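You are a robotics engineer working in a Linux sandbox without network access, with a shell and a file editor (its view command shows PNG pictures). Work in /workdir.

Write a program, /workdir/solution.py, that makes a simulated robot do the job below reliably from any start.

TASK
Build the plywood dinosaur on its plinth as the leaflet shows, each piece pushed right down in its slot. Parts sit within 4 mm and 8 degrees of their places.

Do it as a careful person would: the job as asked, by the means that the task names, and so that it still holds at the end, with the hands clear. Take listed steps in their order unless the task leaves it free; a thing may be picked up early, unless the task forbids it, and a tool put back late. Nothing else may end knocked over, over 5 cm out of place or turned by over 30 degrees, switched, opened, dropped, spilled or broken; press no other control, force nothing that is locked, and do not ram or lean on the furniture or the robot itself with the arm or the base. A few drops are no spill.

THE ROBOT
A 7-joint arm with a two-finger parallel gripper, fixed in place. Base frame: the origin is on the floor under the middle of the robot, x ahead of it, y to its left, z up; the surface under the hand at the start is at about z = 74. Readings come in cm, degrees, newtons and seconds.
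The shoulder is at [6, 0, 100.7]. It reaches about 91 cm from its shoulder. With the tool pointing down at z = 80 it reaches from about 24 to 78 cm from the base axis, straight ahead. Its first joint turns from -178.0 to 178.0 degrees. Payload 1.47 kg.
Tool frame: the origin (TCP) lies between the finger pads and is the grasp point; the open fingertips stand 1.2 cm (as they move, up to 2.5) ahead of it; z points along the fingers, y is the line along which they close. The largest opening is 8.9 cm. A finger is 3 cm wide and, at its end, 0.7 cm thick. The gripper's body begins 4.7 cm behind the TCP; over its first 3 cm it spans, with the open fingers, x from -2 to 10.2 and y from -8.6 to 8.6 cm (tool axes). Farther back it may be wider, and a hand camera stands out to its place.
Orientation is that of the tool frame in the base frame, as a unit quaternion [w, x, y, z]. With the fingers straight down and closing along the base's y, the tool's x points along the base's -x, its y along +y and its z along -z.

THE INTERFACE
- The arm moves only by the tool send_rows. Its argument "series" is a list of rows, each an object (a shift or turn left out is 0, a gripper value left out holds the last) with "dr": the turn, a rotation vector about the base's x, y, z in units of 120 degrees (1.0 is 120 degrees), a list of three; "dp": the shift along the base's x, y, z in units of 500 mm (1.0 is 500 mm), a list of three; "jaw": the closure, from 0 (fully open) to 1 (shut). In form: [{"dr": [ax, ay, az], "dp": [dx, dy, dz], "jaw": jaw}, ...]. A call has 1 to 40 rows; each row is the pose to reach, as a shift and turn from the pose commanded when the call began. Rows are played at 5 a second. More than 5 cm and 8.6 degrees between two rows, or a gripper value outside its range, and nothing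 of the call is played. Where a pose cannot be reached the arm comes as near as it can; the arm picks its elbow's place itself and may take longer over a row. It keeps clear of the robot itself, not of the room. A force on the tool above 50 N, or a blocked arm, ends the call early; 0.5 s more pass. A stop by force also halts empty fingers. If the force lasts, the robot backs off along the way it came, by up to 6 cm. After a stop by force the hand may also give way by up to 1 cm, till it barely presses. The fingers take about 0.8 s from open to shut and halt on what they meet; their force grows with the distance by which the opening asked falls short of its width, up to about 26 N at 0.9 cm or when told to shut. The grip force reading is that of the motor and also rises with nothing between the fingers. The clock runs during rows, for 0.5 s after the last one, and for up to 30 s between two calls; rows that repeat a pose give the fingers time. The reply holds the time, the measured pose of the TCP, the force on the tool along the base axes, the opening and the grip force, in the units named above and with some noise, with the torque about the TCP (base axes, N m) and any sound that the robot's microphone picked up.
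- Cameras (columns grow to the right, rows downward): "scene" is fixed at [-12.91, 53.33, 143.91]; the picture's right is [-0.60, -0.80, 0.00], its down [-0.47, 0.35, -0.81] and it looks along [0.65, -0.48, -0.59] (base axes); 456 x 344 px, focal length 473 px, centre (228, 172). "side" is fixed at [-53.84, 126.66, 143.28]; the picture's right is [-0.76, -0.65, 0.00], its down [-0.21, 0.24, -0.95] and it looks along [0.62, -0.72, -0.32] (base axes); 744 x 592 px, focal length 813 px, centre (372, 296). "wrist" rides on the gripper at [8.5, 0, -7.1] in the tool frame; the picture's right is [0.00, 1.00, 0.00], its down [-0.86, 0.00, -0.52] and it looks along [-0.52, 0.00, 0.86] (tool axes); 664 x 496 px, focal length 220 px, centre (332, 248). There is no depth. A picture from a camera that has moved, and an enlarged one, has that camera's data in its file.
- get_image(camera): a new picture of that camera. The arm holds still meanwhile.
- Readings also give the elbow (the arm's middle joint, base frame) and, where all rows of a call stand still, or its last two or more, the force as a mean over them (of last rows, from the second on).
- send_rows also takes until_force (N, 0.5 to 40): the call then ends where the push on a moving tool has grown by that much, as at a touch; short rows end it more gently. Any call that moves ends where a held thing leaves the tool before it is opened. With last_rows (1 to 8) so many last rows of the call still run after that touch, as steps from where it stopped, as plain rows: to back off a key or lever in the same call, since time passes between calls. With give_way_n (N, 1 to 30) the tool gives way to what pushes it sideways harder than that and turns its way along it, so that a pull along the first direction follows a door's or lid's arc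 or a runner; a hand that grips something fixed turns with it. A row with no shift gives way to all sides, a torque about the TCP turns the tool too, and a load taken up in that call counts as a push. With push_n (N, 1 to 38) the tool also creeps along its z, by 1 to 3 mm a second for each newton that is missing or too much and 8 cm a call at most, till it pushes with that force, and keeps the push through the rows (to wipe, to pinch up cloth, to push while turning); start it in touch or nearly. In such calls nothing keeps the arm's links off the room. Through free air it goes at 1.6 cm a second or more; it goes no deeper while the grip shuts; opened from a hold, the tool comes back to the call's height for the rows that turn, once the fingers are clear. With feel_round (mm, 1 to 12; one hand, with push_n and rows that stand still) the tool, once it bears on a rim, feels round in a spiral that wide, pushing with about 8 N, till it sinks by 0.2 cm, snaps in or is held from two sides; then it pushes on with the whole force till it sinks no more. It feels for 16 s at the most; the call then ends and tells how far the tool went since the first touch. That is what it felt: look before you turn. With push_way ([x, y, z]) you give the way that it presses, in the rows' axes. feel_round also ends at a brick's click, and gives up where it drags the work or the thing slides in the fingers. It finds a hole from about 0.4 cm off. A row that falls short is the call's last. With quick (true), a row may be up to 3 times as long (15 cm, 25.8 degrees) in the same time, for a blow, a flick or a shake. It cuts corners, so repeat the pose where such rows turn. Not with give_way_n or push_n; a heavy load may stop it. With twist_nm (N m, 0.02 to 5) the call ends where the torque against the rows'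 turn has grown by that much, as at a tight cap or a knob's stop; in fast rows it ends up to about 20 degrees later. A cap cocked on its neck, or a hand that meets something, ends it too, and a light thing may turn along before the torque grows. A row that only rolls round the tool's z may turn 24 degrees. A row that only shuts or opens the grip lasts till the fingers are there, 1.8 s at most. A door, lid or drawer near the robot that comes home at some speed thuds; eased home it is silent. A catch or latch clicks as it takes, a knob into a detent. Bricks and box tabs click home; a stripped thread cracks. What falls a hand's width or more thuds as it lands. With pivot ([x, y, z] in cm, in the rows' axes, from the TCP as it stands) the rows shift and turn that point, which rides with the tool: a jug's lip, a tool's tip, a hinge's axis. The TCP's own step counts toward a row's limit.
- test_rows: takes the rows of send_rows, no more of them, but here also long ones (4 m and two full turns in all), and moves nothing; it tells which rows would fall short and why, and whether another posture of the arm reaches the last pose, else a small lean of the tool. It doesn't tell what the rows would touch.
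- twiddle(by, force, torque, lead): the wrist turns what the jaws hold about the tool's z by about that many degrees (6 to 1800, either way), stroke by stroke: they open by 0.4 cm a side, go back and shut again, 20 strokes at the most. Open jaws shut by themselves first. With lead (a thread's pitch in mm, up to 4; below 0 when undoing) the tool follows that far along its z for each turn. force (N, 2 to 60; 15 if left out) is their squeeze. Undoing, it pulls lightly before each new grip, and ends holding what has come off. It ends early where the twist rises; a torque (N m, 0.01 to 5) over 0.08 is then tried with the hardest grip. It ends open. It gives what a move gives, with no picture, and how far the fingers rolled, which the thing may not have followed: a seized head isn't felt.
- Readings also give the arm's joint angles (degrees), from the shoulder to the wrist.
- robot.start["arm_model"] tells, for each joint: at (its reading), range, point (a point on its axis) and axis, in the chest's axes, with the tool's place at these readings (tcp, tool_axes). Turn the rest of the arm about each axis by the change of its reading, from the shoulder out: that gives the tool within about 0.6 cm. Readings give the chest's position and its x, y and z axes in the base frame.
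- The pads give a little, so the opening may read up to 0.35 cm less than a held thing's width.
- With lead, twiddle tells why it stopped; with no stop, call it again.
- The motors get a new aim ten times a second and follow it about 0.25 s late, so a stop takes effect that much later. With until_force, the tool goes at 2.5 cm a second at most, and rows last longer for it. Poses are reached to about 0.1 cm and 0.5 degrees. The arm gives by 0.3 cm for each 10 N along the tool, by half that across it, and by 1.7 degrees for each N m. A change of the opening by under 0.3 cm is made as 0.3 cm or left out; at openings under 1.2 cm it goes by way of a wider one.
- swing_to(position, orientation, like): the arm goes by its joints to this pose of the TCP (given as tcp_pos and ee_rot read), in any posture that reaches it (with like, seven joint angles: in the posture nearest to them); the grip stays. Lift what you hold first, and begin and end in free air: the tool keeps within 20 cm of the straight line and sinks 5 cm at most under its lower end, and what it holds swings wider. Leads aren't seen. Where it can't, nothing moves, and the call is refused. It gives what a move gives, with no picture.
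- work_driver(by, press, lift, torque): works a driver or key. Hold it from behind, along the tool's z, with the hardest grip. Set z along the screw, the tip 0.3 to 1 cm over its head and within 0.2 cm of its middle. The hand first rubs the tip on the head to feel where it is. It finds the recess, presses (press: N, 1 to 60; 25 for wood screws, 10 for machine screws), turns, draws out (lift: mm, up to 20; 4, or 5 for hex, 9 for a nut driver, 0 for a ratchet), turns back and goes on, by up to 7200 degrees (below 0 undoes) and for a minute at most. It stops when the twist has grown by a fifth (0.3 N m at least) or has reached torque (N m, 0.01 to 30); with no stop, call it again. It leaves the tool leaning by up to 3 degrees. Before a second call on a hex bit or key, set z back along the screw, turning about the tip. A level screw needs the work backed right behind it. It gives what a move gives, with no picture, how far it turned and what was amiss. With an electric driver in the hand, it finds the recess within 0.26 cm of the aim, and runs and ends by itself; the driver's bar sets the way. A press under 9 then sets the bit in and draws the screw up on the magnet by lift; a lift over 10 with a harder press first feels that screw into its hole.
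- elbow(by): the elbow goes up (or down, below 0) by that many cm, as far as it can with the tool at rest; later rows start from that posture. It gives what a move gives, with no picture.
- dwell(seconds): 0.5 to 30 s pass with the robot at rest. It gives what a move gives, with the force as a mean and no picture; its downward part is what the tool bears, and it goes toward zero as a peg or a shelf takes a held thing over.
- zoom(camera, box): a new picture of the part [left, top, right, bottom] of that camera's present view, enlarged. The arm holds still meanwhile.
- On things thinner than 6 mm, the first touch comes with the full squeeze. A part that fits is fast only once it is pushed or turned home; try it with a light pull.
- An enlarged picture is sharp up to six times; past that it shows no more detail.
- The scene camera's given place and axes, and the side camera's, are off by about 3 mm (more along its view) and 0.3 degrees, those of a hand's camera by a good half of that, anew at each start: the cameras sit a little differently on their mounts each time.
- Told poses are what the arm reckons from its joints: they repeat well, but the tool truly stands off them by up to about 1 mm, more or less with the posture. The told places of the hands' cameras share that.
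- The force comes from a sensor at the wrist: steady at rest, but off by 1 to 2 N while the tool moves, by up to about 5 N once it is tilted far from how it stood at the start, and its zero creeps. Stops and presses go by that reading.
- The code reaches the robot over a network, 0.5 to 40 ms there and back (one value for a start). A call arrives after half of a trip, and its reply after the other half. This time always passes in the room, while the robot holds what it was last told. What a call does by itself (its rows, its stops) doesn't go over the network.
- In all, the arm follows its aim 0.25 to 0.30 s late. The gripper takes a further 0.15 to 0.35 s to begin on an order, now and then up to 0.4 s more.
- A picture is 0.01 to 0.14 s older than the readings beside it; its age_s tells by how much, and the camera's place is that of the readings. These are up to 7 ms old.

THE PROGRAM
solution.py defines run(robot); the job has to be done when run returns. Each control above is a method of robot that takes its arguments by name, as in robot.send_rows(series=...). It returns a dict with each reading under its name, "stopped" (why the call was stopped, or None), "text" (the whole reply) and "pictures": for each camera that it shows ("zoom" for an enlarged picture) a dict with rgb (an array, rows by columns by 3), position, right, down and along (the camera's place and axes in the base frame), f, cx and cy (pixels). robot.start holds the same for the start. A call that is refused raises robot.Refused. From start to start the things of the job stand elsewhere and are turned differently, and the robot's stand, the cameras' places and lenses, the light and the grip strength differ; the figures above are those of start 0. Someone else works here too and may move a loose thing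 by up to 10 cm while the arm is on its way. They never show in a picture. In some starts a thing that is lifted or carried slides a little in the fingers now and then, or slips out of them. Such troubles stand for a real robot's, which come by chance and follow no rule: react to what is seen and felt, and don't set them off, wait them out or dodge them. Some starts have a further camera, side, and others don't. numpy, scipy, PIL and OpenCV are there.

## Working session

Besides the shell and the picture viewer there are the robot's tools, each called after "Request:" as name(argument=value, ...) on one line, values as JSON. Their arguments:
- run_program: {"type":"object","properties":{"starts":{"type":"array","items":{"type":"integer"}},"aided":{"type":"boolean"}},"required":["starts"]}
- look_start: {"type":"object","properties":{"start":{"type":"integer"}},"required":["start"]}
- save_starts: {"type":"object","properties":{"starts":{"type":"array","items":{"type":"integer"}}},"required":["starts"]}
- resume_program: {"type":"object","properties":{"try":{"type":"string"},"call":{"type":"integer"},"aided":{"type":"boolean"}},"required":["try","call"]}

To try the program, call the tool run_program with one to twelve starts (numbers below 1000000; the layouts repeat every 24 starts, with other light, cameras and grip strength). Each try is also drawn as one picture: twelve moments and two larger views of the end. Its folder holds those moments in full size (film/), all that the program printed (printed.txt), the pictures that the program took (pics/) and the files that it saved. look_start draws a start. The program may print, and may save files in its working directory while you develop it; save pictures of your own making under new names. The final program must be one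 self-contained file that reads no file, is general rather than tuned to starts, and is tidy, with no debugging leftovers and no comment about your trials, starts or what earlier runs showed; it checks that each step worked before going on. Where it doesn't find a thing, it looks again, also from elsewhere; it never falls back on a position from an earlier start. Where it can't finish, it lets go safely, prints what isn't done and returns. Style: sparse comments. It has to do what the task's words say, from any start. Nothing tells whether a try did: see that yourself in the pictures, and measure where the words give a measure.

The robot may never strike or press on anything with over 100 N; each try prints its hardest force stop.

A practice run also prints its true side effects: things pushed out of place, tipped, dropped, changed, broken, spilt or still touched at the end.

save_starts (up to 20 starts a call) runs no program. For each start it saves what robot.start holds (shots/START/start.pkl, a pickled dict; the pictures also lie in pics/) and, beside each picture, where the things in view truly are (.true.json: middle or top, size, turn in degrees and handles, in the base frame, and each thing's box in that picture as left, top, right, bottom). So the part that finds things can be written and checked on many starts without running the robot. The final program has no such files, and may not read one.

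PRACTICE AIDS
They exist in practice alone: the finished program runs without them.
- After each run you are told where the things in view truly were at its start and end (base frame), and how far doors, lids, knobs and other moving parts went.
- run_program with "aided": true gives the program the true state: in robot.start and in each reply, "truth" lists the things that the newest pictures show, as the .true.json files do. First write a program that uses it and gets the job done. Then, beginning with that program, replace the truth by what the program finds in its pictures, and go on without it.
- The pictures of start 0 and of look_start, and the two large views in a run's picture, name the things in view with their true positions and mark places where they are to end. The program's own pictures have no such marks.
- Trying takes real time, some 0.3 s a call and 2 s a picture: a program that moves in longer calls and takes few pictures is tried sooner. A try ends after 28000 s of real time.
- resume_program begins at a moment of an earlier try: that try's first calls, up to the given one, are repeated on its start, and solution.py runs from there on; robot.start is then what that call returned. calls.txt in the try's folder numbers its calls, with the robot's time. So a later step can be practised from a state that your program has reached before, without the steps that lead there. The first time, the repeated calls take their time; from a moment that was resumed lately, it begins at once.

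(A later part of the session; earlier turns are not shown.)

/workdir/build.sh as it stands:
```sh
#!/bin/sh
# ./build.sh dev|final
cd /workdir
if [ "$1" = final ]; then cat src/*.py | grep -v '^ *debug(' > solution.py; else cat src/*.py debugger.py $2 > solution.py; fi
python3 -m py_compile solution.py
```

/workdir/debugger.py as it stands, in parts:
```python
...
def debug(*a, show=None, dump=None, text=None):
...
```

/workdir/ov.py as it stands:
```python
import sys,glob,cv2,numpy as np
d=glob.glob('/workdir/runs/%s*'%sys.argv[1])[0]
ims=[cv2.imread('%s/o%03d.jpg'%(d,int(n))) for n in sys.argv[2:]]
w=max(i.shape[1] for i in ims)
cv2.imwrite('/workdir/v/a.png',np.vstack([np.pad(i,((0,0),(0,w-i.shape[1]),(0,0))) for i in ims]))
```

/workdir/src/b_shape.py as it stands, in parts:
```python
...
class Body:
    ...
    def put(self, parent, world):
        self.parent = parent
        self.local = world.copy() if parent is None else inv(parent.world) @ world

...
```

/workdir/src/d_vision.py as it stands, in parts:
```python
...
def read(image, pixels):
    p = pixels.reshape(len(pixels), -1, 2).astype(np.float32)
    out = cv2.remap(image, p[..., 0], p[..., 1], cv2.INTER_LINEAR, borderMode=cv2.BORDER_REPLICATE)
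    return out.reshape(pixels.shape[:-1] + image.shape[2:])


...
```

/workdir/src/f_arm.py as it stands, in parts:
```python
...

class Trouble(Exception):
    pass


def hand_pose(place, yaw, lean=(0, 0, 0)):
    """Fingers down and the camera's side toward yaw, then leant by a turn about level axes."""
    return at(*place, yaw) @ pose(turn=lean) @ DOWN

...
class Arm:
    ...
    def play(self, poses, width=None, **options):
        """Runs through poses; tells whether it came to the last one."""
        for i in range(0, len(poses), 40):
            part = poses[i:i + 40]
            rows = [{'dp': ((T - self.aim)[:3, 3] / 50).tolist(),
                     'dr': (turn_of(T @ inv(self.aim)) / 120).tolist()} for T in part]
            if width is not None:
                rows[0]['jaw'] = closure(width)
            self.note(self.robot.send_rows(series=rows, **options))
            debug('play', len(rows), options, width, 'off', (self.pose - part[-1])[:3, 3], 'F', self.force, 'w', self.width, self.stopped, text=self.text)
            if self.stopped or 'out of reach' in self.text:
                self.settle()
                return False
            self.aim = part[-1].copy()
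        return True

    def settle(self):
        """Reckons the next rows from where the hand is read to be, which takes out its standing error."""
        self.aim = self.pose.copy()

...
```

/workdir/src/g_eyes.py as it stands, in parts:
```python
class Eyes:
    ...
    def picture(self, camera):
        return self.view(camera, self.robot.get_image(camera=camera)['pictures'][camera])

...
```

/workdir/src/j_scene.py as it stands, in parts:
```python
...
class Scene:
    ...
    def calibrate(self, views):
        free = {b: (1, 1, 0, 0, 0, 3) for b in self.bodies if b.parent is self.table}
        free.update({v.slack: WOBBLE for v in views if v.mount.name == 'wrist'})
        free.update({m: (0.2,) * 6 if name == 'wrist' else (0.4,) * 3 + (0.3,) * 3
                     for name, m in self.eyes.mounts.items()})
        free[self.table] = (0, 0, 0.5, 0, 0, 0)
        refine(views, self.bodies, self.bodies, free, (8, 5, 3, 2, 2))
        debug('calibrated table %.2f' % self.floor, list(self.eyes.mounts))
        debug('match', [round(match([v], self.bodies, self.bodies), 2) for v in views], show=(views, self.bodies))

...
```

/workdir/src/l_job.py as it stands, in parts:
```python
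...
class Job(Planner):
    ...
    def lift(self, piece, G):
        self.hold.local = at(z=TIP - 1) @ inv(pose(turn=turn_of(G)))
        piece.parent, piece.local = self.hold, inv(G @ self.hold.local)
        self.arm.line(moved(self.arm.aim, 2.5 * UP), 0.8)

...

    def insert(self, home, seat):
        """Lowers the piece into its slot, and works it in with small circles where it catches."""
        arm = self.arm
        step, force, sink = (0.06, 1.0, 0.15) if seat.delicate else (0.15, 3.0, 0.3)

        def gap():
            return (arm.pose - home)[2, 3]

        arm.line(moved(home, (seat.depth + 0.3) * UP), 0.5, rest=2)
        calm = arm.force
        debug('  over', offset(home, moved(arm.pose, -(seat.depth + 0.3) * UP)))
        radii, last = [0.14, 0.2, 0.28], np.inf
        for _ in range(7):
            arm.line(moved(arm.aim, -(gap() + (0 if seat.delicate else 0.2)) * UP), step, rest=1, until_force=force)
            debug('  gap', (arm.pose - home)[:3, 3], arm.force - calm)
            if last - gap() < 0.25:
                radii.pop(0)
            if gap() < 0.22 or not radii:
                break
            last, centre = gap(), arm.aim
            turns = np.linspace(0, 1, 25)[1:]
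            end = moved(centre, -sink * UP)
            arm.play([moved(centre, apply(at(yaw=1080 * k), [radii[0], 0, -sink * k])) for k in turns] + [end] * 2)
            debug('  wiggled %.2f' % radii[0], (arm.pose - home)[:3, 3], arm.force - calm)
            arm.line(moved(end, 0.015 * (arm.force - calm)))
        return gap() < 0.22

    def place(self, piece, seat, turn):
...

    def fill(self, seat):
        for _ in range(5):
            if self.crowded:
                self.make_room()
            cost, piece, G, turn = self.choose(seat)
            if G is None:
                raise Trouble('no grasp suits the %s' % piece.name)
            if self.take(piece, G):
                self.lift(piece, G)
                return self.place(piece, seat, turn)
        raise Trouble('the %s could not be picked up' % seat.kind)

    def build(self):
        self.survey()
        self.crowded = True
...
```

```bash
cd /workdir && sed -i 's/radii = radii\[stalled:\]/radii = radii[1:] if stalled else radii/' src/l_job.py; cat v/mon.txt | head -14; tail -5 runs/018_start7/log.txt | cut -c1-250; tail -3 runs/018_start7/texts.txt | cut -c1-900; tail -4 runs/018_start7/calls.txt; ls runs/018_start7/film
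```

```text
08:21:59 350 0.19 1
08:22:29 326 0.11 1
08:22:59 1342 1.01 13
08:23:29 1249 2.58 13
08:23:59 1262 2.36 13
08:24:29 956 1.85 9
08:24:59 490 1.12 5
08:25:30 346 0.68 2
   20 play 9 {'until_force': 4} None off [ 0.03  0.05 -0.05] F [ 0.4 -0.5  0.3] w 2.6 None 
   20 play 1 {} 0 off [0.05 0.05 0.01] F [ 0.6 -0.4  0.5] w 0.6 None 
   20 play 4 {} None off [ 0.03 -0.01  0.02] F [ 0.5 -0.3 -0.4] w 0.6 None 
   20 play 17 {} None off [-1.38  2.29 -0.03] F [-0.1 -0.1  0. ] w 0.0 stopped in row 16: the held thing left the tool; the commanded pose is now the measured one 
   20 TROUBLE the arm was held up on its way: stopped in row 16: the held thing left the tool; the commanded pose is now the measured one 
clock: 56.7 | tcp_pos: [28.1, 60.14, 81.87] | ee_rot: [-0.001, 0.46, 0.888, -0.002] | wrist_force: [0.6, -0.4, 0.5] | mean force: [0.36, -0.28, 0.18] | moment: [0.1, 0.05, 0.0] | gripper_width: 0.6 | finger_force: 26.8 | joint angles: [33.7, 58.4, 57.1, 77.8, -49.3, 70.1, -30.8] | elbow: [25.62, 18.39, 113.6] | joints allow a turn about the tool's z of: [250.0, -150.0] | chest position: [-0.01, 0.01, 100.69] | chest axes: [[1.0, 0.0, 0.0], [0.0, 1.0, 0.0], [0.0, 0.0, 1.0]]
clock: 58.1 | tcp_pos: [28.08, 60.08, 84.38] | ee_rot: [-0.001, 0.46, 0.888, -0.002] | wrist_force: [0.5, -0.3, -0.4] | moment: [0.05, 0.07, 0.0] | gripper_width: 0.6 | finger_force: 26.4 | joint angles: [33.6, 56.5, 58.0, 77.0, -47.7, 72.4, -31.6] | elbow: [25.2, 18.12, 114.59] | joints allow a turn about the tool's z of: [230.0, -150.0] | chest position: [-0.01, 0.01, 100.69] | chest axes: [[1.0, 0.0, 0.0], [0.0, 1.0, 0.0], [0.0, 0.0, 1.0]]
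clock: 61.6 | tcp_pos: [44.55, 37.75, 93.91] | ee_rot: [-0.004, 0.894, 0.449, -0.004] | wrist_force: [-0.1, -0.1, 0.0] | moment: [-0.01, 0.0, 0.01] | gripper_width: 0.0 | finger_force: 21.6 | joint angles: [-8.3, 27.4, 62.4, 101.8, -25.7, 67.2, 8.5] | elbow: [22.21, 2.29, 125.6] | joints allow a turn about the tool's z of: [180.0, -200.0] | chest position: [-0.02, 0.01, 100.69] | chest axes: [[1.0, 0.0001, 0.0], [-0.0001, 1.0, 0.0], [0.0, 0.0, 1.0]] | heard: thud | stopped in row 16: the held thing left the tool; the commanded pose is now the measured one
24 55.4 s send_rows
25 56.7 s send_rows
26 58.1 s send_rows
27 61.6 s send_rows
00_0s.png
01_6s.png
02_6s.png
03_30s.png
04_36s.png
05_42s.png
06_42s.png
07_49s.png
08_55s.png
09_62s.png
10_62s.png
11_62s.png
```

View /workdir/runs/018_start7/film.png

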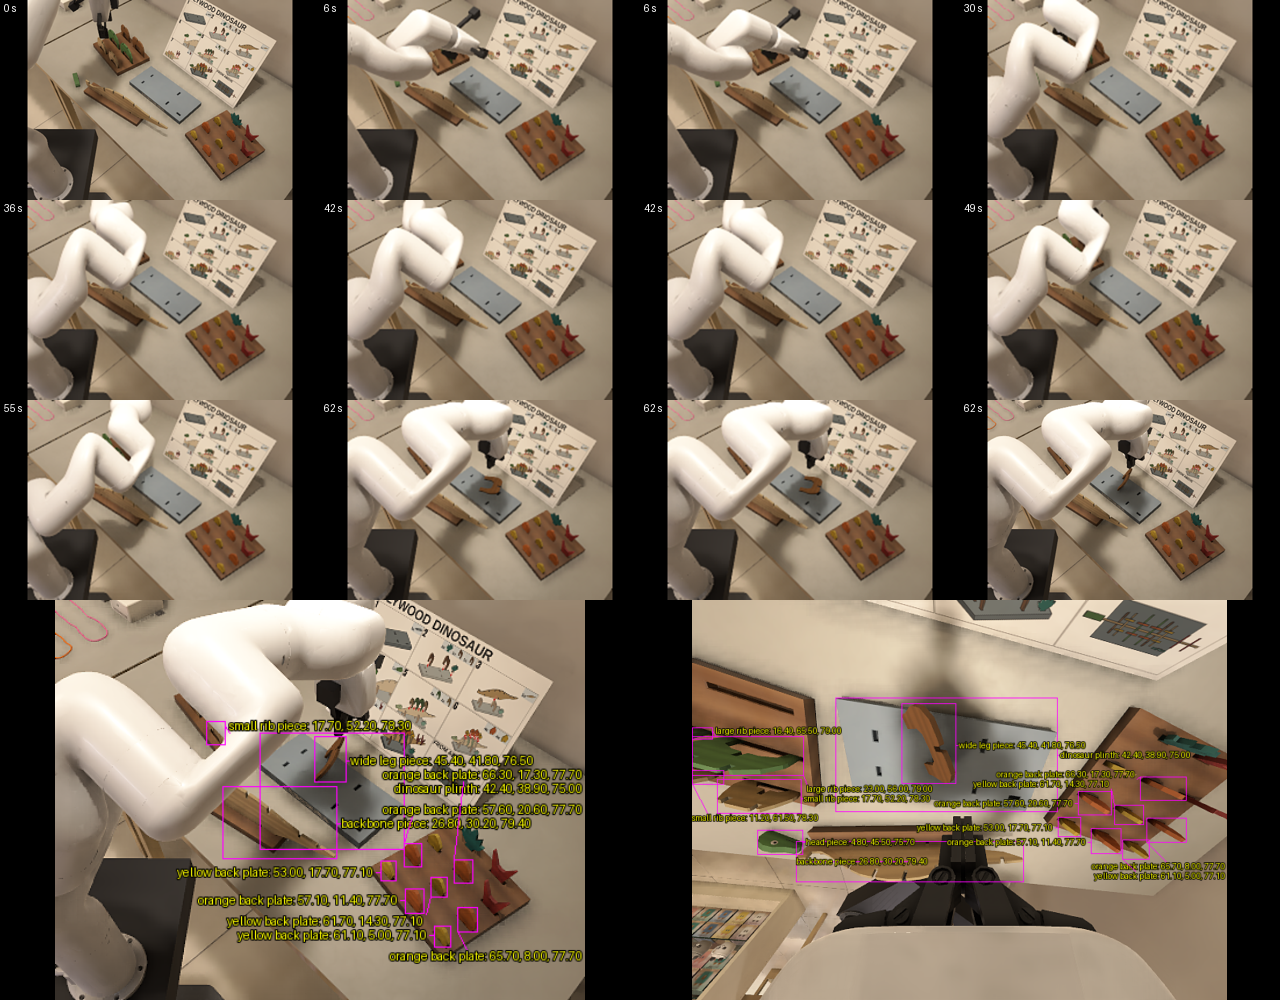

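```bash
cd /workdir && python3 - <<'E'
s=open('src/f_arm.py').read()
s=s.replace('''class Trouble(Exception):
    pass
''','''class Trouble(Exception):
    pass


class Slip(Exception):
    pass
''')
s=s.replace('''                self.settle()
                return False
''','''                self.settle()
                if 'left the tool' in (self.stopped or ''):
                    raise Slip
                return False
''')
open('src/f_arm.py','w').write(s)
s=open('src/l_job.py').read()
a=s.index("            debug('SLIPPED'"); b=s.index("    def insert(")
s=s[:a]+"            raise Slip\n\n"+s[b:]
s=s.replace("""                self.lift(piece, G)
                return self.place(piece, seat, turn)
""","""                try:
                    self.lift(piece, G)
                    return self.place(piece, seat, turn)
                except Slip:
                    self.recover(piece)
""")
s=s.replace("    def fill(self","""    def recover(self, piece):
        self.arm.robot.dwell(seconds=2)
        piece.put(self.table, piece.world)
        debug('SLIPPED', piece.middle)
        views = [self.eyes.picture(c) for c in self.eyes.first]
        debug(dump=(self, views, piece))
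        debug('pictures', show=(views, self.bodies))
        raise Trouble('slip')

    def fill(self""")
open('src/l_job.py','w').write(s)
E
sh build.sh dev
```

```text
(no output)
```

Request:
run_program(starts=[3,6,8,9,10,11,24,28,29,31], aided=true)

```text
start 3: the program ran to its end; ended at 740 s after 384 calls; force stops 0; side effects: none; picture: runs/019_start3/film.png
truly, at the start (base frame, cm): dinosaur plinth middle [50.6, 37.2, 75.0], turned 143.0 degrees; narrow leg piece middle [29.8, 71.0, 78.8], turned -43.0 degrees; wide leg piece middle [38.3, 63.2, 78.8], turned -43.0 degrees; backbone piece middle [36.8, 30.1, 79.4], turned -46.0 degrees; head piece middle [18.7, 36.1, 75.7], turned -73.0 degrees; small rib piece middle [21.4, 61.1, 78.3], turned -43.0 degrees; yellow back plate middle [58.8, 16.2, 77.1], turned -53.0 degrees; yellow back plate middle [67.7, 13.6, 77.1], turned -53.0 degrees; large rib piece middle [25.6, 66.0, 79.0], turned -43.0 degrees; orange back plate middle [63.4, 10.2, 77.7], turned -53.0 degrees; orange back plate middle [63.2, 19.5, 77.7], turned -53.0 degrees; large rib piece middle [34.1, 58.2, 79.0], turned -43.0 degrees; orange back plate middle [72.3, 7.6, 77.7], turned -53.0 degrees; orange back plate middle [72.1, 16.9, 77.7], turned -53.0 degrees; small rib piece middle [29.5, 53.6, 78.3], turned -43.0 degrees; yellow back plate middle [67.9, 4.3, 77.1], turned -53.0 degrees
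truly, at the end (base frame, cm): dinosaur plinth middle [50.6, 37.2, 75.0], turned 143.0 degrees; narrow leg piece middle [58.6, 31.2, 78.8], turned -127.0 degrees; wide leg piece middle [46.6, 40.3, 78.8], turned -127.0 degrees; backbone piece middle [49.1, 38.4, 84.3], turned 143.0 degrees; head piece middle [65.7, 25.7, 84.8], turned 143.0 degrees; small rib piece middle [56.6, 32.7, 84.8], turned -127.0 degrees; yellow back plate middle [45.7, 43.2, 89.3], turned -37.0 degrees; yellow back plate middle [55.5, 31.3, 88.2], turned -37.0 degrees; large rib piece middle [52.6, 35.7, 85.8], turned -127.0 degrees; orange back plate middle [51.4, 34.3, 90.5], turned -37.0 degrees; orange back plate middle [47.6, 37.3, 90.9], turned -35.0 degrees; large rib piece middle [48.6, 38.8, 86.2], turned -125.0 degrees; orange back plate middle [53.7, 37.2, 90.5], turned -37.0 degrees; orange back plate middle [49.6, 40.2, 90.9], turned -37.0 degrees; small rib piece middle [44.6, 41.8, 85.9], turned -127.0 degrees; yellow back plate middle [57.7, 34.2, 88.2], turned -37.0 degrees

start 6: the program ran to its end; ended at 125 s after 61 calls; force stops 0; side effects: none; picture: runs/019_start6/film.png
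truly, at the start (base frame, cm): dinosaur plinth middle [54.3, -0.2, 75.0], turned -97.0 degrees; narrow leg piece middle [63.0, 35.4, 78.8], turned -87.0 degrees; wide leg piece middle [63.6, 23.9, 78.8], turned -87.0 degrees; backbone piece middle [35.9, -12.6, 79.4], turned -104.0 degrees; head piece middle [38.8, 19.1, 75.7], turned 130.0 degrees; small rib piece middle [50.0, 34.1, 78.3], turned -87.0 degrees; yellow back plate middle [49.9, -28.6, 77.1], turned -104.0 degrees; yellow back plate middle [53.4, -37.2, 77.1], turned -104.0 degrees; large rib piece middle [56.5, 34.8, 79.0], turned -87.0 degrees; orange back plate middle [48.1, -35.9, 77.7], turned -104.0 degrees; orange back plate middle [55.2, -30.0, 77.7], turned -104.0 degrees; large rib piece middle [57.2, 23.2, 79.0], turned -87.0 degrees; orange back plate middle [51.6, -44.5, 77.7], turned -104.0 degrees; orange back plate middle [58.7, -38.6, 77.7], turned -104.0 degrees; small rib piece middle [50.7, 23.2, 78.3], turned -87.0 degrees; yellow back plate middle [46.2, -43.2, 77.1], turned -104.0 degrees
truly, at the end (base frame, cm): dinosaur plinth middle [54.3, -0.2, 75.0], turned -97.0 degrees; narrow leg piece middle [55.5, 9.8, 78.8], turned 173.0 degrees; wide leg piece middle [53.8, -5.2, 78.8], turned 174.0 degrees; backbone piece middle [35.9, -12.6, 79.4], turned -104.0 degrees; head piece middle [38.8, 19.1, 75.7], turned 130.0 degrees; small rib piece middle [46.4, 33.6, 78.3], turned -87.0 degrees; yellow back plate middle [49.9, -28.6, 77.1], turned -104.0 degrees; yellow back plate middle [53.4, -37.2, 77.1], turned -104.0 degrees; large rib piece middle [52.9, 34.1, 79.0], turned -87.0 degrees; orange back plate middle [48.1, -35.9, 77.7], turned -104.0 degrees; orange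 back plate middle [55.2, -30.0, 77.7], turned -104.0 degrees; large rib piece middle [53.5, 22.7, 79.0], turned -87.0 degrees; orange back plate middle [51.6, -44.5, 77.7], turned -104.0 degrees; orange back plate middle [58.7, -38.6, 77.7], turned -104.0 degrees; small rib piece middle [47.0, 22.5, 78.3], turned -87.0 degrees; yellow back plate middle [46.2, -43.2, 77.1], turned -104.0 degrees
Not finished: the arm was held up on its way: out of reach.

start 8: the program ran to its end; ended at 746 s after 379 calls; force stops 0; side effects: none; picture: runs/019_start8/film.png
truly, at the start (base frame, cm): dinosaur plinth middle [35.5, 43.5, 75.0], turned -48.0 degrees; narrow leg piece middle [12.9, 79.0, 78.8], turned -39.0 degrees; wide leg piece middle [21.9, 71.8, 78.8], turned -39.0 degrees; backbone piece middle [26.0, 27.9, 79.4], turned -40.0 degrees; head piece middle [6.7, 49.8, 75.7], turned -153.0 degrees; small rib piece middle [5.2, 68.5, 78.3], turned -39.0 degrees; yellow back plate middle [48.0, 15.6, 77.1], turned -24.0 degrees; yellow back plate middle [57.1, 17.5, 77.1], turned -24.0 degrees; large rib piece middle [9.0, 73.8, 79.0], turned -39.0 degrees; orange back plate middle [54.8, 12.5, 77.7], turned -24.0 degrees; orange back plate middle [50.2, 20.6, 77.7], turned -24.0 degrees; large rib piece middle [18.0, 66.6, 79.0], turned -39.0 degrees; orange back plate middle [63.9, 14.5, 77.7], turned -24.0 degrees; orange back plate middle [59.3, 22.6, 77.7], turned -24.0 degrees; small rib piece middle [13.8, 61.7, 78.3], turned -39.0 degrees; yellow back plate middle [61.7, 9.5, 77.1], turned -24.0 degrees
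truly, at the end (base frame, cm): dinosaur plinth middle [35.5, 43.5, 75.0], turned -48.0 degrees; narrow leg piece middle [28.8, 50.9, 78.8], turned -138.0 degrees; wide leg piece middle [38.9, 39.8, 78.8], turned -138.0 degrees; backbone piece middle [36.8, 42.1, 84.3], turned -48.0 degrees; head piece middle [22.8, 57.6, 84.8], turned -48.0 degrees; small rib piece middle [30.5, 49.1, 84.8], turned -138.0 degrees; yellow back plate middle [39.2, 36.8, 89.3], turned 132.0 degrees; yellow back plate middle [31.9, 50.3, 88.2], turned 132.0 degrees; large rib piece middle [37.2, 41.7, 86.2], turned -138.0 degrees; orange back plate middle [35.2, 46.6, 90.5], turned 132.0 degrees; orange back plate middle [38.6, 42.9, 90.9], turned 132.0 degrees; large rib piece middle [33.8, 45.4, 85.8], turned -138.0 degrees; orange back plate middle [32.5, 44.2, 90.5], turned 131.0 degrees; orange back plate middle [35.9, 40.5, 90.9], turned 132.0 degrees; small rib piece middle [40.6, 38.0, 85.9], turned -138.0 degrees; yellow back plate middle [29.1, 47.9, 88.2], turned 132.0 degrees

start 9: the program ran to its end; ended at 722 s after 370 calls; force stops 0; side effects: none; picture: runs/019_start9/film.png
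truly, at the start (base frame, cm): dinosaur plinth middle [53.8, 1.9, 75.0], turned -92.0 degrees; narrow leg piece middle [57.2, 38.0, 78.8], turned -83.0 degrees; wide leg piece middle [58.5, 26.5, 78.8], turned -83.0 degrees; backbone piece middle [34.3, 3.9, 79.4], turned -82.0 degrees; head piece middle [31.0, 29.6, 75.7], turned -153.0 degrees; small rib piece middle [44.4, 36.0, 78.3], turned -83.0 degrees; yellow back plate middle [41.7, -23.7, 77.1], turned -88.0 degrees; yellow back plate middle [47.5, -30.9, 77.1], turned -88.0 degrees; large rib piece middle [50.8, 37.0, 79.0], turned -83.0 degrees; orange back plate middle [42.0, -31.2, 77.7], turned -88.0 degrees; orange back plate middle [47.2, -23.5, 77.7], turned -88.0 degrees; large rib piece middle [52.1, 25.5, 79.0], turned -83.0 degrees; orange back plate middle [47.9, -38.4, 77.7], turned -88.0 degrees; orange back plate middle [53.0, -30.7, 77.7], turned -88.0 degrees; small rib piece middle [45.6, 25.1, 78.3], turned -83.0 degrees; yellow back plate middle [42.4, -38.7, 77.1], turned -88.0 degrees
truly, at the end (base frame, cm): dinosaur plinth middle [53.8, 1.9, 75.0], turned -92.0 degrees; narrow leg piece middle [54.2, 11.9, 78.8], turned 178.0 degrees; wide leg piece middle [53.6, -3.1, 78.8], turned 178.0 degrees; backbone piece middle [53.7, 0.0, 84.3], turned -92.0 degrees; head piece middle [54.6, 20.9, 84.8], turned -92.0 degrees; small rib piece middle [54.1, 9.4, 84.8], turned 177.0 degrees; yellow back plate middle [51.7, -5.6, 89.3], turned -93.0 degrees; yellow back plate middle [55.9, 9.3, 88.2], turned 87.0 degrees; large rib piece middle [53.9, 4.4, 85.8], turned 178.0 degrees; orange back plate middle [55.7, 4.3, 90.5], turned 88.0 degrees; orange back plate middle [55.5,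 -0.7, 90.9], turned 88.0 degrees; large rib piece middle [53.7, -0.6, 86.2], turned 178.0 degrees; orange back plate middle [52.1, 4.4, 90.5], turned 87.0 degrees; orange back plate middle [51.9, -0.6, 90.9], turned 88.0 degrees; small rib piece middle [53.5, -5.6, 85.9], turned 177.0 degrees; yellow back plate middle [52.3, 9.4, 88.2], turned 87.0 degrees

start 10: the program ran to its end; ended at 751 s after 388 calls; force stops 0; side effects: none; picture: runs/019_start10/film.png
truly, at the start (base frame, cm): dinosaur plinth middle [48.5, 27.2, 75.0], turned 129.0 degrees; narrow leg piece middle [30.9, 65.7, 78.8], turned -45.0 degrees; wide leg piece middle [38.9, 57.5, 78.8], turned -45.0 degrees; backbone piece middle [42.1, 12.4, 79.4], turned -46.0 degrees; head piece middle [25.1, 36.6, 75.7], turned 82.0 degrees; small rib piece middle [22.0, 56.2, 78.3], turned -45.0 degrees; yellow back plate middle [60.6, 8.0, 77.1], turned -58.0 degrees; yellow back plate middle [69.3, 4.6, 77.1], turned -58.0 degrees; large rib piece middle [26.4, 61.0, 79.0], turned -45.0 degrees; orange back plate middle [64.7, 1.7, 77.7], turned -58.0 degrees; orange back plate middle [65.3, 11.0, 77.7], turned -58.0 degrees; large rib piece middle [34.5, 52.8, 79.0], turned -45.0 degrees; orange back plate middle [73.3, -1.7, 77.7], turned -58.0 degrees; orange back plate middle [73.9, 7.6, 77.7], turned -58.0 degrees; small rib piece middle [29.7, 48.4, 78.3], turned -45.0 degrees; yellow back plate middle [68.7, -4.7, 77.1], turned -58.0 degrees
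truly, at the end (base frame, cm): dinosaur plinth middle [48.5, 27.2, 75.0], turned 129.0 degrees; narrow leg piece middle [54.8, 19.4, 78.8], turned -141.0 degrees; wide leg piece middle [45.3, 31.1, 78.8], turned -141.0 degrees; backbone piece middle [47.3, 28.7, 84.3], turned 129.0 degrees; head piece middle [60.4, 12.4, 84.8], turned 129.0 degrees; small rib piece middle [53.2, 21.4, 84.8], turned -140.0 degrees; yellow back plate middle [45.2, 34.2, 89.3], turned 129.0 degrees; yellow back plate middle [51.8, 20.2, 88.2], turned -51.0 degrees; large rib piece middle [50.0, 25.3, 85.8], turned -141.0 degrees; orange back plate middle [48.6, 24.1, 90.5], turned -51.0 degrees; orange back plate middle [45.5, 28.0, 90.9], turned -51.0 degrees; large rib piece middle [46.9, 29.1, 86.2], turned -141.0 degrees; orange back plate middle [51.5, 26.4, 90.5], turned -51.0 degrees; orange back plate middle [48.3, 30.3, 90.9], turned -51.0 degrees; small rib piece middle [43.8, 33.1, 85.9], turned -141.0 degrees; yellow back plate middle [54.6, 22.5, 88.2], turned -49.0 degrees

start 11: the program ran to its end; ended at 704 s after 384 calls; force stops 0; side effects: none; picture: runs/019_start11/film.png
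truly, at the start (base frame, cm): dinosaur plinth middle [46.1, 42.3, 75.0], turned -19.0 degrees; narrow leg piece middle [23.1, 74.5, 78.8], turned -37.0 degrees; wide leg piece middle [32.3, 67.6, 78.8], turned -37.0 degrees; backbone piece middle [32.3, 27.8, 79.4], turned -37.0 degrees; head piece middle [12.8, 46.5, 75.7], turned 174.0 degrees; small rib piece middle [15.7, 63.8, 78.3], turned -37.0 degrees; yellow back plate middle [54.5, 12.9, 77.1], turned -49.0 degrees; yellow back plate middle [63.6, 10.9, 77.1], turned -49.0 degrees; large rib piece middle [19.3, 69.2, 79.0], turned -37.0 degrees; orange back plate middle [59.4, 7.3, 77.7], turned -49.0 degrees; orange back plate middle [58.7, 16.5, 77.7], turned -49.0 degrees; large rib piece middle [28.6, 62.2, 79.0], turned -37.0 degrees; orange back plate middle [68.5, 5.2, 77.7], turned -49.0 degrees; orange back plate middle [67.8, 14.5, 77.7], turned -49.0 degrees; small rib piece middle [24.4, 57.2, 78.3], turned -37.0 degrees; yellow back plate middle [64.4, 1.6, 77.1], turned -49.0 degrees
truly, at the end (base frame, cm): dinosaur plinth middle [46.1, 42.3, 75.0], turned -19.0 degrees; narrow leg piece middle [36.6, 45.5, 78.8], turned -109.0 degrees; wide leg piece middle [50.8, 40.7, 78.8], turned -109.0 degrees; backbone piece middle [47.8, 41.7, 84.3], turned -19.0 degrees; head piece middle [28.1, 48.4, 84.8], turned -19.0 degrees; small rib piece middle [39.0, 44.7, 84.8], turned -106.0 degrees; yellow back plate middle [52.6, 38.2, 89.3], turned -20.0 degrees; yellow back plate middle [39.5, 46.5, 88.2], turned -16.0 degrees; large rib piece middle [43.7, 43.1, 85.8], turned -109.0 degrees; orange back plate middle [44.3, 44.8, 90.5], turned -19.0 degrees; orange back plate middle [49.0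, 43.2, 90.9], turned -19.0 degrees; large rib piece middle [48.4, 41.5, 86.2], turned -109.0 degrees; orange back plate middle [43.1, 41.4, 90.5], turned -19.0 degrees; orange back plate middle [47.8, 39.8, 90.9], turned -18.0 degrees; small rib piece middle [53.2, 39.9, 85.9], turned -109.0 degrees; yellow back plate middle [38.5, 43.0, 88.3], turned -19.0 degrees

start 24: the program ran to its end; ended at 191 s after 106 calls; force stops 0; side effects: none; picture: runs/019_start24/film.png
truly, at the start (base frame, cm): dinosaur plinth middle [53.1, -3.6, 75.0], turned -111.0 degrees; narrow leg piece middle [59.4, 34.3, 78.8], turned -108.0 degrees; wide leg piece middle [55.9, 23.3, 78.8], turned -108.0 degrees; backbone piece middle [30.5, -7.4, 79.4], turned -99.0 degrees; head piece middle [34.3, 21.7, 75.7], turned -84.0 degrees; small rib piece middle [46.8, 37.7, 78.3], turned -108.0 degrees; yellow back plate middle [44.9, -28.6, 77.1], turned -86.0 degrees; yellow back plate middle [50.9, -35.7, 77.1], turned -86.0 degrees; large rib piece middle [53.1, 36.0, 79.0], turned -108.0 degrees; orange back plate middle [45.4, -36.1, 77.7], turned -86.0 degrees; orange back plate middle [50.4, -28.2, 77.7], turned -86.0 degrees; large rib piece middle [49.6, 25.0, 79.0], turned -108.0 degrees; orange back plate middle [51.4, -43.2, 77.7], turned -86.0 degrees; orange back plate middle [56.4, -35.3, 77.7], turned -86.0 degrees; small rib piece middle [43.5, 27.2, 78.3], turned -108.0 degrees; yellow back plate middle [46.0, -43.6, 77.1], turned -86.0 degrees
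truly, at the end (base frame, cm): dinosaur plinth middle [53.1, -3.6, 75.0], turned -111.0 degrees; narrow leg piece middle [56.7, 5.7, 78.8], turned 159.0 degrees; wide leg piece middle [51.3, -8.1, 78.9], turned 159.0 degrees; backbone piece middle [44.6, -6.2, 77.9], turned -106.0 degrees; head piece middle [34.3, 21.7, 75.7], turned -84.0 degrees; small rib piece middle [46.9, 37.7, 78.3], turned -108.0 degrees; yellow back plate middle [44.9, -28.6, 77.1], turned -86.0 degrees; yellow back plate middle [50.9, -35.7, 77.1], turned -86.0 degrees; large rib piece middle [53.2, 36.0, 79.0], turned -108.0 degrees; orange back plate middle [45.5, -36.1, 77.7], turned -86.0 degrees; orange back plate middle [50.4, -28.2, 77.7], turned -86.0 degrees; large rib piece middle [49.7, 25.0, 79.0], turned -108.0 degrees; orange back plate middle [51.5, -43.2, 77.7], turned -86.0 degrees; orange back plate middle [56.4, -35.3, 77.7], turned -86.0 degrees; small rib piece middle [43.6, 27.2, 78.3], turned -108.0 degrees; yellow back plate middle [46.0, -43.5, 77.1], turned -86.0 degrees
Not finished: slip.

start 28: the program ran to its end; ended at 737 s after 365 calls; force stops 0; side effects: none; picture: runs/019_start28/film.png
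truly, at the start (base frame, cm): dinosaur plinth middle [34.1, 50.2, 75.0], turned 114.0 degrees; narrow leg piece middle [12.2, 79.0, 78.8], turned -43.0 degrees; wide leg piece middle [20.6, 71.1, 78.8], turned -43.0 degrees; backbone piece middle [22.5, 28.9, 79.4], turned -39.0 degrees; head piece middle [4.5, 49.4, 75.7], turned -51.0 degrees; small rib piece middle [3.6, 69.2, 78.3], turned -43.0 degrees; yellow back plate middle [45.8, 26.8, 77.1], turned -51.0 degrees; yellow back plate middle [54.8, 24.4, 77.1], turned -51.0 degrees; large rib piece middle [7.9, 74.1, 79.0], turned -43.0 degrees; orange back plate middle [50.5, 21.0, 77.7], turned -51.0 degrees; orange back plate middle [50.1, 30.3, 77.7], turned -51.0 degrees; large rib piece middle [16.3, 66.2, 79.0], turned -43.0 degrees; orange back plate middle [59.5, 18.5, 77.7], turned -51.0 degrees; orange back plate middle [59.1, 27.8, 77.7], turned -51.0 degrees; small rib piece middle [11.7, 61.6, 78.3], turned -43.0 degrees; yellow back plate middle [55.2, 15.1, 77.1], turned -51.0 degrees
truly, at the end (base frame, cm): dinosaur plinth middle [34.1, 50.2, 75.0], turned 114.0 degrees; narrow leg piece middle [38.1, 41.0, 78.8], turned -156.0 degrees; wide leg piece middle [32.1, 54.7, 78.8], turned -156.0 degrees; backbone piece middle [33.3, 51.9, 84.3], turned 114.0 degrees; head piece middle [41.8, 32.8, 84.8], turned 114.0 degrees; small rib piece middle [37.1, 43.3, 84.8], turned -157.0 degrees; yellow back plate middle [32.7, 57.8, 89.3], turned 113.0 degrees; yellow back plate middle [35.4, 42.6, 88.2], turned 114.0 degrees; large rib piece middle [33.1, 52.5, 86.2], turned -156.0 degrees; orange back plate middle [33.5, 47.2, 90.5], turned 114.0 degrees; orange back plate middle [31.4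, 51.8, 90.9], turned 114.0 degrees; large rib piece middle [35.1, 47.9, 85.8], turned -156.0 degrees; orange back plate middle [36.8, 48.7, 90.5], turned 113.0 degrees; orange back plate middle [34.7, 53.2, 90.9], turned 114.0 degrees; small rib piece middle [31.1, 57.0, 85.9], turned -157.0 degrees; yellow back plate middle [38.8, 44.0, 88.2], turned 113.0 degrees

start 29: the program ran to its end; ended at 684 s after 369 calls; force stops 0; side effects: none; picture: runs/019_start29/film.png
truly, at the start (base frame, cm): dinosaur plinth middle [46.8, 42.5, 75.0], turned 148.0 degrees; narrow leg piece middle [17.2, 76.4, 78.8], turned -49.0 degrees; wide leg piece middle [24.7, 67.7, 78.8], turned -49.0 degrees; backbone piece middle [31.6, 28.3, 79.4], turned -61.0 degrees; head piece middle [9.7, 53.1, 75.7], turned -96.0 degrees; small rib piece middle [7.7, 67.6, 78.3], turned -49.0 degrees; yellow back plate middle [60.0, 11.5, 77.1], turned -19.0 degrees; yellow back plate middle [68.8, 14.3, 77.1], turned -19.0 degrees; large rib piece middle [12.4, 72.0, 79.0], turned -49.0 degrees; orange back plate middle [67.1, 9.1, 77.7], turned -19.0 degrees; orange back plate middle [61.7, 16.7, 77.7], turned -19.0 degrees; large rib piece middle [20.0, 63.3, 79.0], turned -49.0 degrees; orange back plate middle [75.9, 11.9, 77.7], turned -19.0 degrees; orange back plate middle [70.6, 19.5, 77.7], turned -19.0 degrees; small rib piece middle [14.9, 59.2, 78.3], turned -49.0 degrees; yellow back plate middle [74.2, 6.7, 77.1], turned -19.0 degrees
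truly, at the end (base frame, cm): dinosaur plinth middle [46.8, 42.5, 75.0], turned 148.0 degrees; narrow leg piece middle [55.2, 37.2, 78.8], turned -122.0 degrees; wide leg piece middle [42.5, 45.2, 78.8], turned -122.0 degrees; backbone piece middle [45.2, 43.5, 84.3], turned 148.0 degrees; head piece middle [62.8, 32.3, 84.8], turned 148.0 degrees; small rib piece middle [53.1, 38.5, 84.8], turned -123.0 degrees; yellow back plate middle [52.2, 37.0, 88.2], turned -33.0 degrees; yellow back plate middle [41.4, 48.0, 89.3], turned -32.0 degrees; large rib piece middle [44.7, 43.8, 86.2], turned -122.0 degrees; orange back plate middle [49.9, 42.7, 90.5], turned -32.0 degrees; orange back plate middle [47.9, 39.6, 90.5], turned -33.0 degrees; large rib piece middle [48.9, 41.2, 85.8], turned -123.0 degrees; orange back plate middle [43.7, 42.3, 90.9], turned -32.0 degrees; orange back plate middle [45.7, 45.4, 90.9], turned -33.0 degrees; small rib piece middle [40.5, 46.5, 85.9], turned -122.0 degrees; yellow back plate middle [54.1, 40.0, 88.2], turned -32.0 degrees

start 31: the program ran to its end; ended at 718 s after 378 calls; force stops 0; side effects: none; picture: runs/019_start31/film.png
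truly, at the start (base frame, cm): dinosaur plinth middle [42.4, 38.9, 75.0], turned -45.0 degrees; narrow leg piece middle [23.9, 72.4, 78.8], turned -55.0 degrees; wide leg piece middle [30.6, 63.0, 78.8], turned -55.0 degrees; backbone piece middle [26.8, 30.2, 79.4], turned -35.0 degrees; head piece middle [4.8, 45.5, 75.7], turned 110.0 degrees; small rib piece middle [13.6, 64.5, 78.3], turned -55.0 degrees; yellow back plate middle [53.0, 17.7, 77.1], turned -57.0 degrees; yellow back plate middle [61.7, 14.3, 77.1], turned -57.0 degrees; large rib piece middle [18.7, 68.5, 79.0], turned -55.0 degrees; orange back plate middle [57.1, 11.4, 77.7], turned -57.0 degrees; orange back plate middle [57.6, 20.6, 77.7], turned -57.0 degrees; large rib piece middle [25.5, 59.0, 79.0], turned -55.0 degrees; orange back plate middle [65.7, 8.0, 77.7], turned -57.0 degrees; orange back plate middle [66.3, 17.3, 77.7], turned -57.0 degrees; small rib piece middle [20.0, 55.5, 78.3], turned -55.0 degrees; yellow back plate middle [61.1, 5.0, 77.1], turned -57.0 degrees
truly, at the end (base frame, cm): dinosaur plinth middle [42.4, 38.9, 75.0], turned -45.0 degrees; narrow leg piece middle [35.3, 45.9, 78.8], turned -135.0 degrees; wide leg piece middle [46.0, 35.3, 78.8], turned -135.0 degrees; backbone piece middle [43.8, 37.5, 84.3], turned -45.0 degrees; head piece middle [28.9, 52.2, 84.8], turned -45.0 degrees; small rib piece middle [37.1, 44.1, 84.8], turned -135.0 degrees; yellow back plate middle [46.5, 32.3, 89.3], turned -44.0 degrees; yellow back plate middle [38.3, 45.4, 88.2], turned 135.0 degrees; large rib piece middle [40.7, 40.6, 85.8], turned -134.0 degrees; orange back plate middle [41.9, 41.9, 90.5], turned 136.0 degrees; orange back plate middle [45.5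, 38.4, 90.9], turned -45.0 degrees; large rib piece middle [44.2, 37.1, 86.2], turned -135.0 degrees; orange back plate middle [39.4, 39.3, 90.5], turned 136.0 degrees; orange back plate middle [42.9, 35.8, 90.9], turned -45.0 degrees; small rib piece middle [47.8, 33.6, 85.9], turned -134.0 degrees; yellow back plate middle [35.8, 42.8, 88.2], turned 135.0 degrees
```

```bash
cd /workdir
python3 sm.py 019 | sed -e 's/calibrated table//' -e 's/; [0-9a-z.]* slid [^;]*//g' -e 's/; [0-9a-z.]* w0.14@[0-9.]* F-\?[01].[0-9]//g' -e 's/, /,/g' -e 's/0\././g' | cut -c1-900; tail -3 runs/019_start6/log.txt | cut -c1-200; tail -1 runs/019_start6/texts.txt | cut -c1-900;  tail -5 runs/019_start24/log.txt | cut -c1-200
```

```text
== 019_start10 steps 19 cpu    61 real 999
  74.01 ['scene','wrist','side']; 1.widel best shift 6.0 ['plate rack'] [-.34 -4.27 . ]; 5.headh root[-.1,-.4,-.0,.7] piece[-.1,-.4,-.0,.0,.0,.7] low[.04,.04,.05,.05,.04,.04,.05,.05] #016; 5.headh RELOCATED head [017]; 1.yellp hold[-.1,.1,.1,-2.4] #034; 1.yellp low[.54,.55,.87,.86,.85,.81,.76,.85] #037; 11.yellp low[.09,.85,.62,.85,.86,.85,.79,.88] #039; 12.oranp seated [('orange plate',[.18,.78])]; 15.oranp seated [('orange plate',[.16,.5])]; 16.yellp low[.34,.64,.86,.94,.83,.83,.81,.87] #055; 17.yellp low[.16,.76,.86,.95,.83,.84,.81,.86] #058
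== 019_start11 steps 19 cpu    52 real 958
  73.82 ['scene','wrist','side']; 1.widel best shift 3.8 ['rib rack'] [-2.36 -3.51 . ]; 1.widel hold[-.0,-.0,-.6,-.2] #005; 4.backb hold[-.0,.1,-.2,3.1] #015; 1.yellp hold[-.1,.1,-.3,.3] #034; 1.yellp piece[-.0,.0,-.0,.0,-.2,-2.9] #035; 11.yellp hold[.1,.0,-.0,2.5] #038; 14.oranp low[.42,.39,.77,.56,.79,.76,.72,.78] #049; 19.tails hold[.0,.0,-.3,.9] #063
== 019_start24 steps 4 cpu    20 real 271
  73.94 ['scene','wrist','side']; 1.widel hold[.1,-.0,-.5,2.0] low[.59,.35,.55,.74,.97,.8,.9,.83] #003; 1.widel w.14@1.76 F-11.2; 1.widel w.14@1.14 F-3.8; 1.widel w.20@1.14 F-2.8; 1.widel w.28@1.11 F-3.1; 1.widel NOT IN; 1.widel hold[.0,-.0,-.4,.4] #004; 1.widel hold[-.1,-.0,-.6,-1.6] #005; 4.backb play 13 {} None off [-7.42 .31 -.08] F [-.3 -.2 .2] w .0 stopped in row 10: the held thing left the tool; the commanded pose is now the measured one; 4.backb SLIPPED [45. -5.06 9.68]; 4.backb TROUBLE slip
== 019_start28 steps 19 cpu    49 real 1055
  74.01 ['scene','wrist','side']; 4.backb hold[.2,-.1,-.1,2.4] #012; 17.yellp low[.26,.82,.7,.8,.79,.84,.79,.84] #053
== 019_start29 steps 19 cpu    51 real 947
  73.98 ['scene','wrist','side']; 1.widel hold[-.2,.1,-.0,-2.3] #003; 3.fernf hold[-.0,-.0,-.5,-.3] #010; 4.backb hold[-.2,-.0,-.3,2.8] #014; 1.yellp low[.24,.1,.77,.62,.79,.74,.75,.86] #034; 12.oranp low[.47,.54,.79,.78,.76,.76,.78,.86] #040; 13.oranp hold[-.1,-.0,-.6,-.6] #042; 13.oranp low[.29,.8,.75,.83,.76,.77,.72,.89] #044; 14.oranp piece[-.0,-.1,-.0,2.4,.0,.0] low[.06,.15,.78,.79,.76,.75,.66,.83] #047; 14.oranp seated [('orange plate',[.18,2.38])]; 15.oranp low[.18,.71,.69,.87,.75,.8,.7,.87] #050; 16.yellp hold[-.0,-.0,-.3,.9] #052; 16.yellp low[.6,.44,.85,.85,.85,.85,.72,.83] #053; 17.yellp low[.51,.5,.85,.85,.8,.83,.7,.84] #056; 18.tails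 hold[-.1,-.1,-.4,.0] #058
== 019_start3 steps 19 cpu    61 real 1059
  74.08 ['scene','wrist','side']; 1.widel best shift 3.8 ['rib rack'] [-1.72 -3.75 -. ]; 1.widel best shift 5.5 ['plate rack'] [-1.11 -4.05 -. ]; 3.fernf low[.81,.73,.52,.75,.53,.84,.83,.81] #013; 1.yellp low[.48,.24,.83,.84,.83,.81,.73,.9] #035; 12.oranp seated [('orange plate',[.18,.91])]; 16.yellp low[.53,.42,.83,.89,.81,.81,.63,.88] #053
== 019_start31 steps 19 cpu    52 real 1052
  73.91 ['scene','wrist','side']; 1.widel best shift 3.4 ['rib rack'] [-2.48 -3.66 . ]; 9.smalr low[.68,.29,.7,.84,.83,.55,.85,.88] #028; 9.smalr hold[.8,-.1,-.1,.1] #029; 9.smalr w.14@.19 F2.4
== 019_start6 steps 3 cpu    19 real 152
  73.86 ['scene','wrist','side']; 1.widel best shift 3.5 ['rib rack'] [-4.03 -.72 . ]; 3.fernf TROUBLE the arm was held up on its way: out of reach
== 019_start8 steps 19 cpu    49 real 1030
  73.89 ['scene','wrist','side']; 1.widel best shift 4.4 ['rib rack'] [-2.9 -2.96 . ]; 13.oranp hold[-.4,-.0,.0,.2] #041; 16.yellp hold[-.3,-.1,-.0,.7] #050; 17.yellp hold[-.4,-.0,-.1,.3] #053; 18.tails low[.34,.72,.58,.8,.9,.87,.76,.82] #057
== 019_start9 steps 19 cpu    49 real 990
  74.02 ['scene','wrist','side']; 11.yellp low[.16,.88,.62,.9,.82,.8,.85,.9] #033
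   19 take fern [0.  0.  3.1] [ 0. -0. -1.] [ 69.36 -31.58  80.36 -72.49  -0.     0.     0.  ] 
   19 play 19 {} 2.6 off [-2.95  1.85 -0.02] F [0.1 0.  0.3] w 2.59 None 
   19 TROUBLE the arm was held up on its way: out of reach 
clock: 124.8 | tcp_pos: [62.14, -34.47, 90.74] | ee_rot: [0.001, -0.614, 0.79, -0.001] | wrist_force: [0.1, 0.0, 0.3] | moment: [-0.01, 0.01, 0.0] | gripper_width: 2.59 | finger_force: 0.0 | joint angles: [-175.3, -69.6, 96.1, 63.3, 69.2, 93.7, 46.1] | elbow: [34.0, -2.9, 110.4] | out of reach, approached as far as the arm can: row 17 (row 17: joint 1 at its end (1 is at the shoulder); short by 0.4 cm and 0.0 degrees) | joints allow a turn about the tool's z of: [130.0, -220.0] | chest position: [-0.0, -0.0, 100.7] | chest axes: [[1.0, 0.0001, 0.0], [-0.0001, 1.0, 0.0], [0.0, 0.0, 1.0]]
   20 play 4 {} None off [-0.01  0.03  0.01] F [-0.1 -0.1 -1. ] w 0.61 None 
   20 play 13 {} None off [-7.42  0.31 -0.08] F [-0.3 -0.2  0.2] w 0.0 stopped in row 10: the held thing left the tool; the commanded pose is now the measured one 
   20 SLIPPED [45.   -5.06 90.68] 
   20 pictures [015]
   20 TROUBLE slip 
```

```bash
cd /workdir && ls runs/019_start24/o*.jpg | tail -1; python3 ov.py 019_start24 $(ls runs/019_start24/o*.jpg | tail -1 | sed 's/.*o0*\([0-9]*\).jpg/\1/')
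```

```text
runs/019_start24/o015.jpg
```

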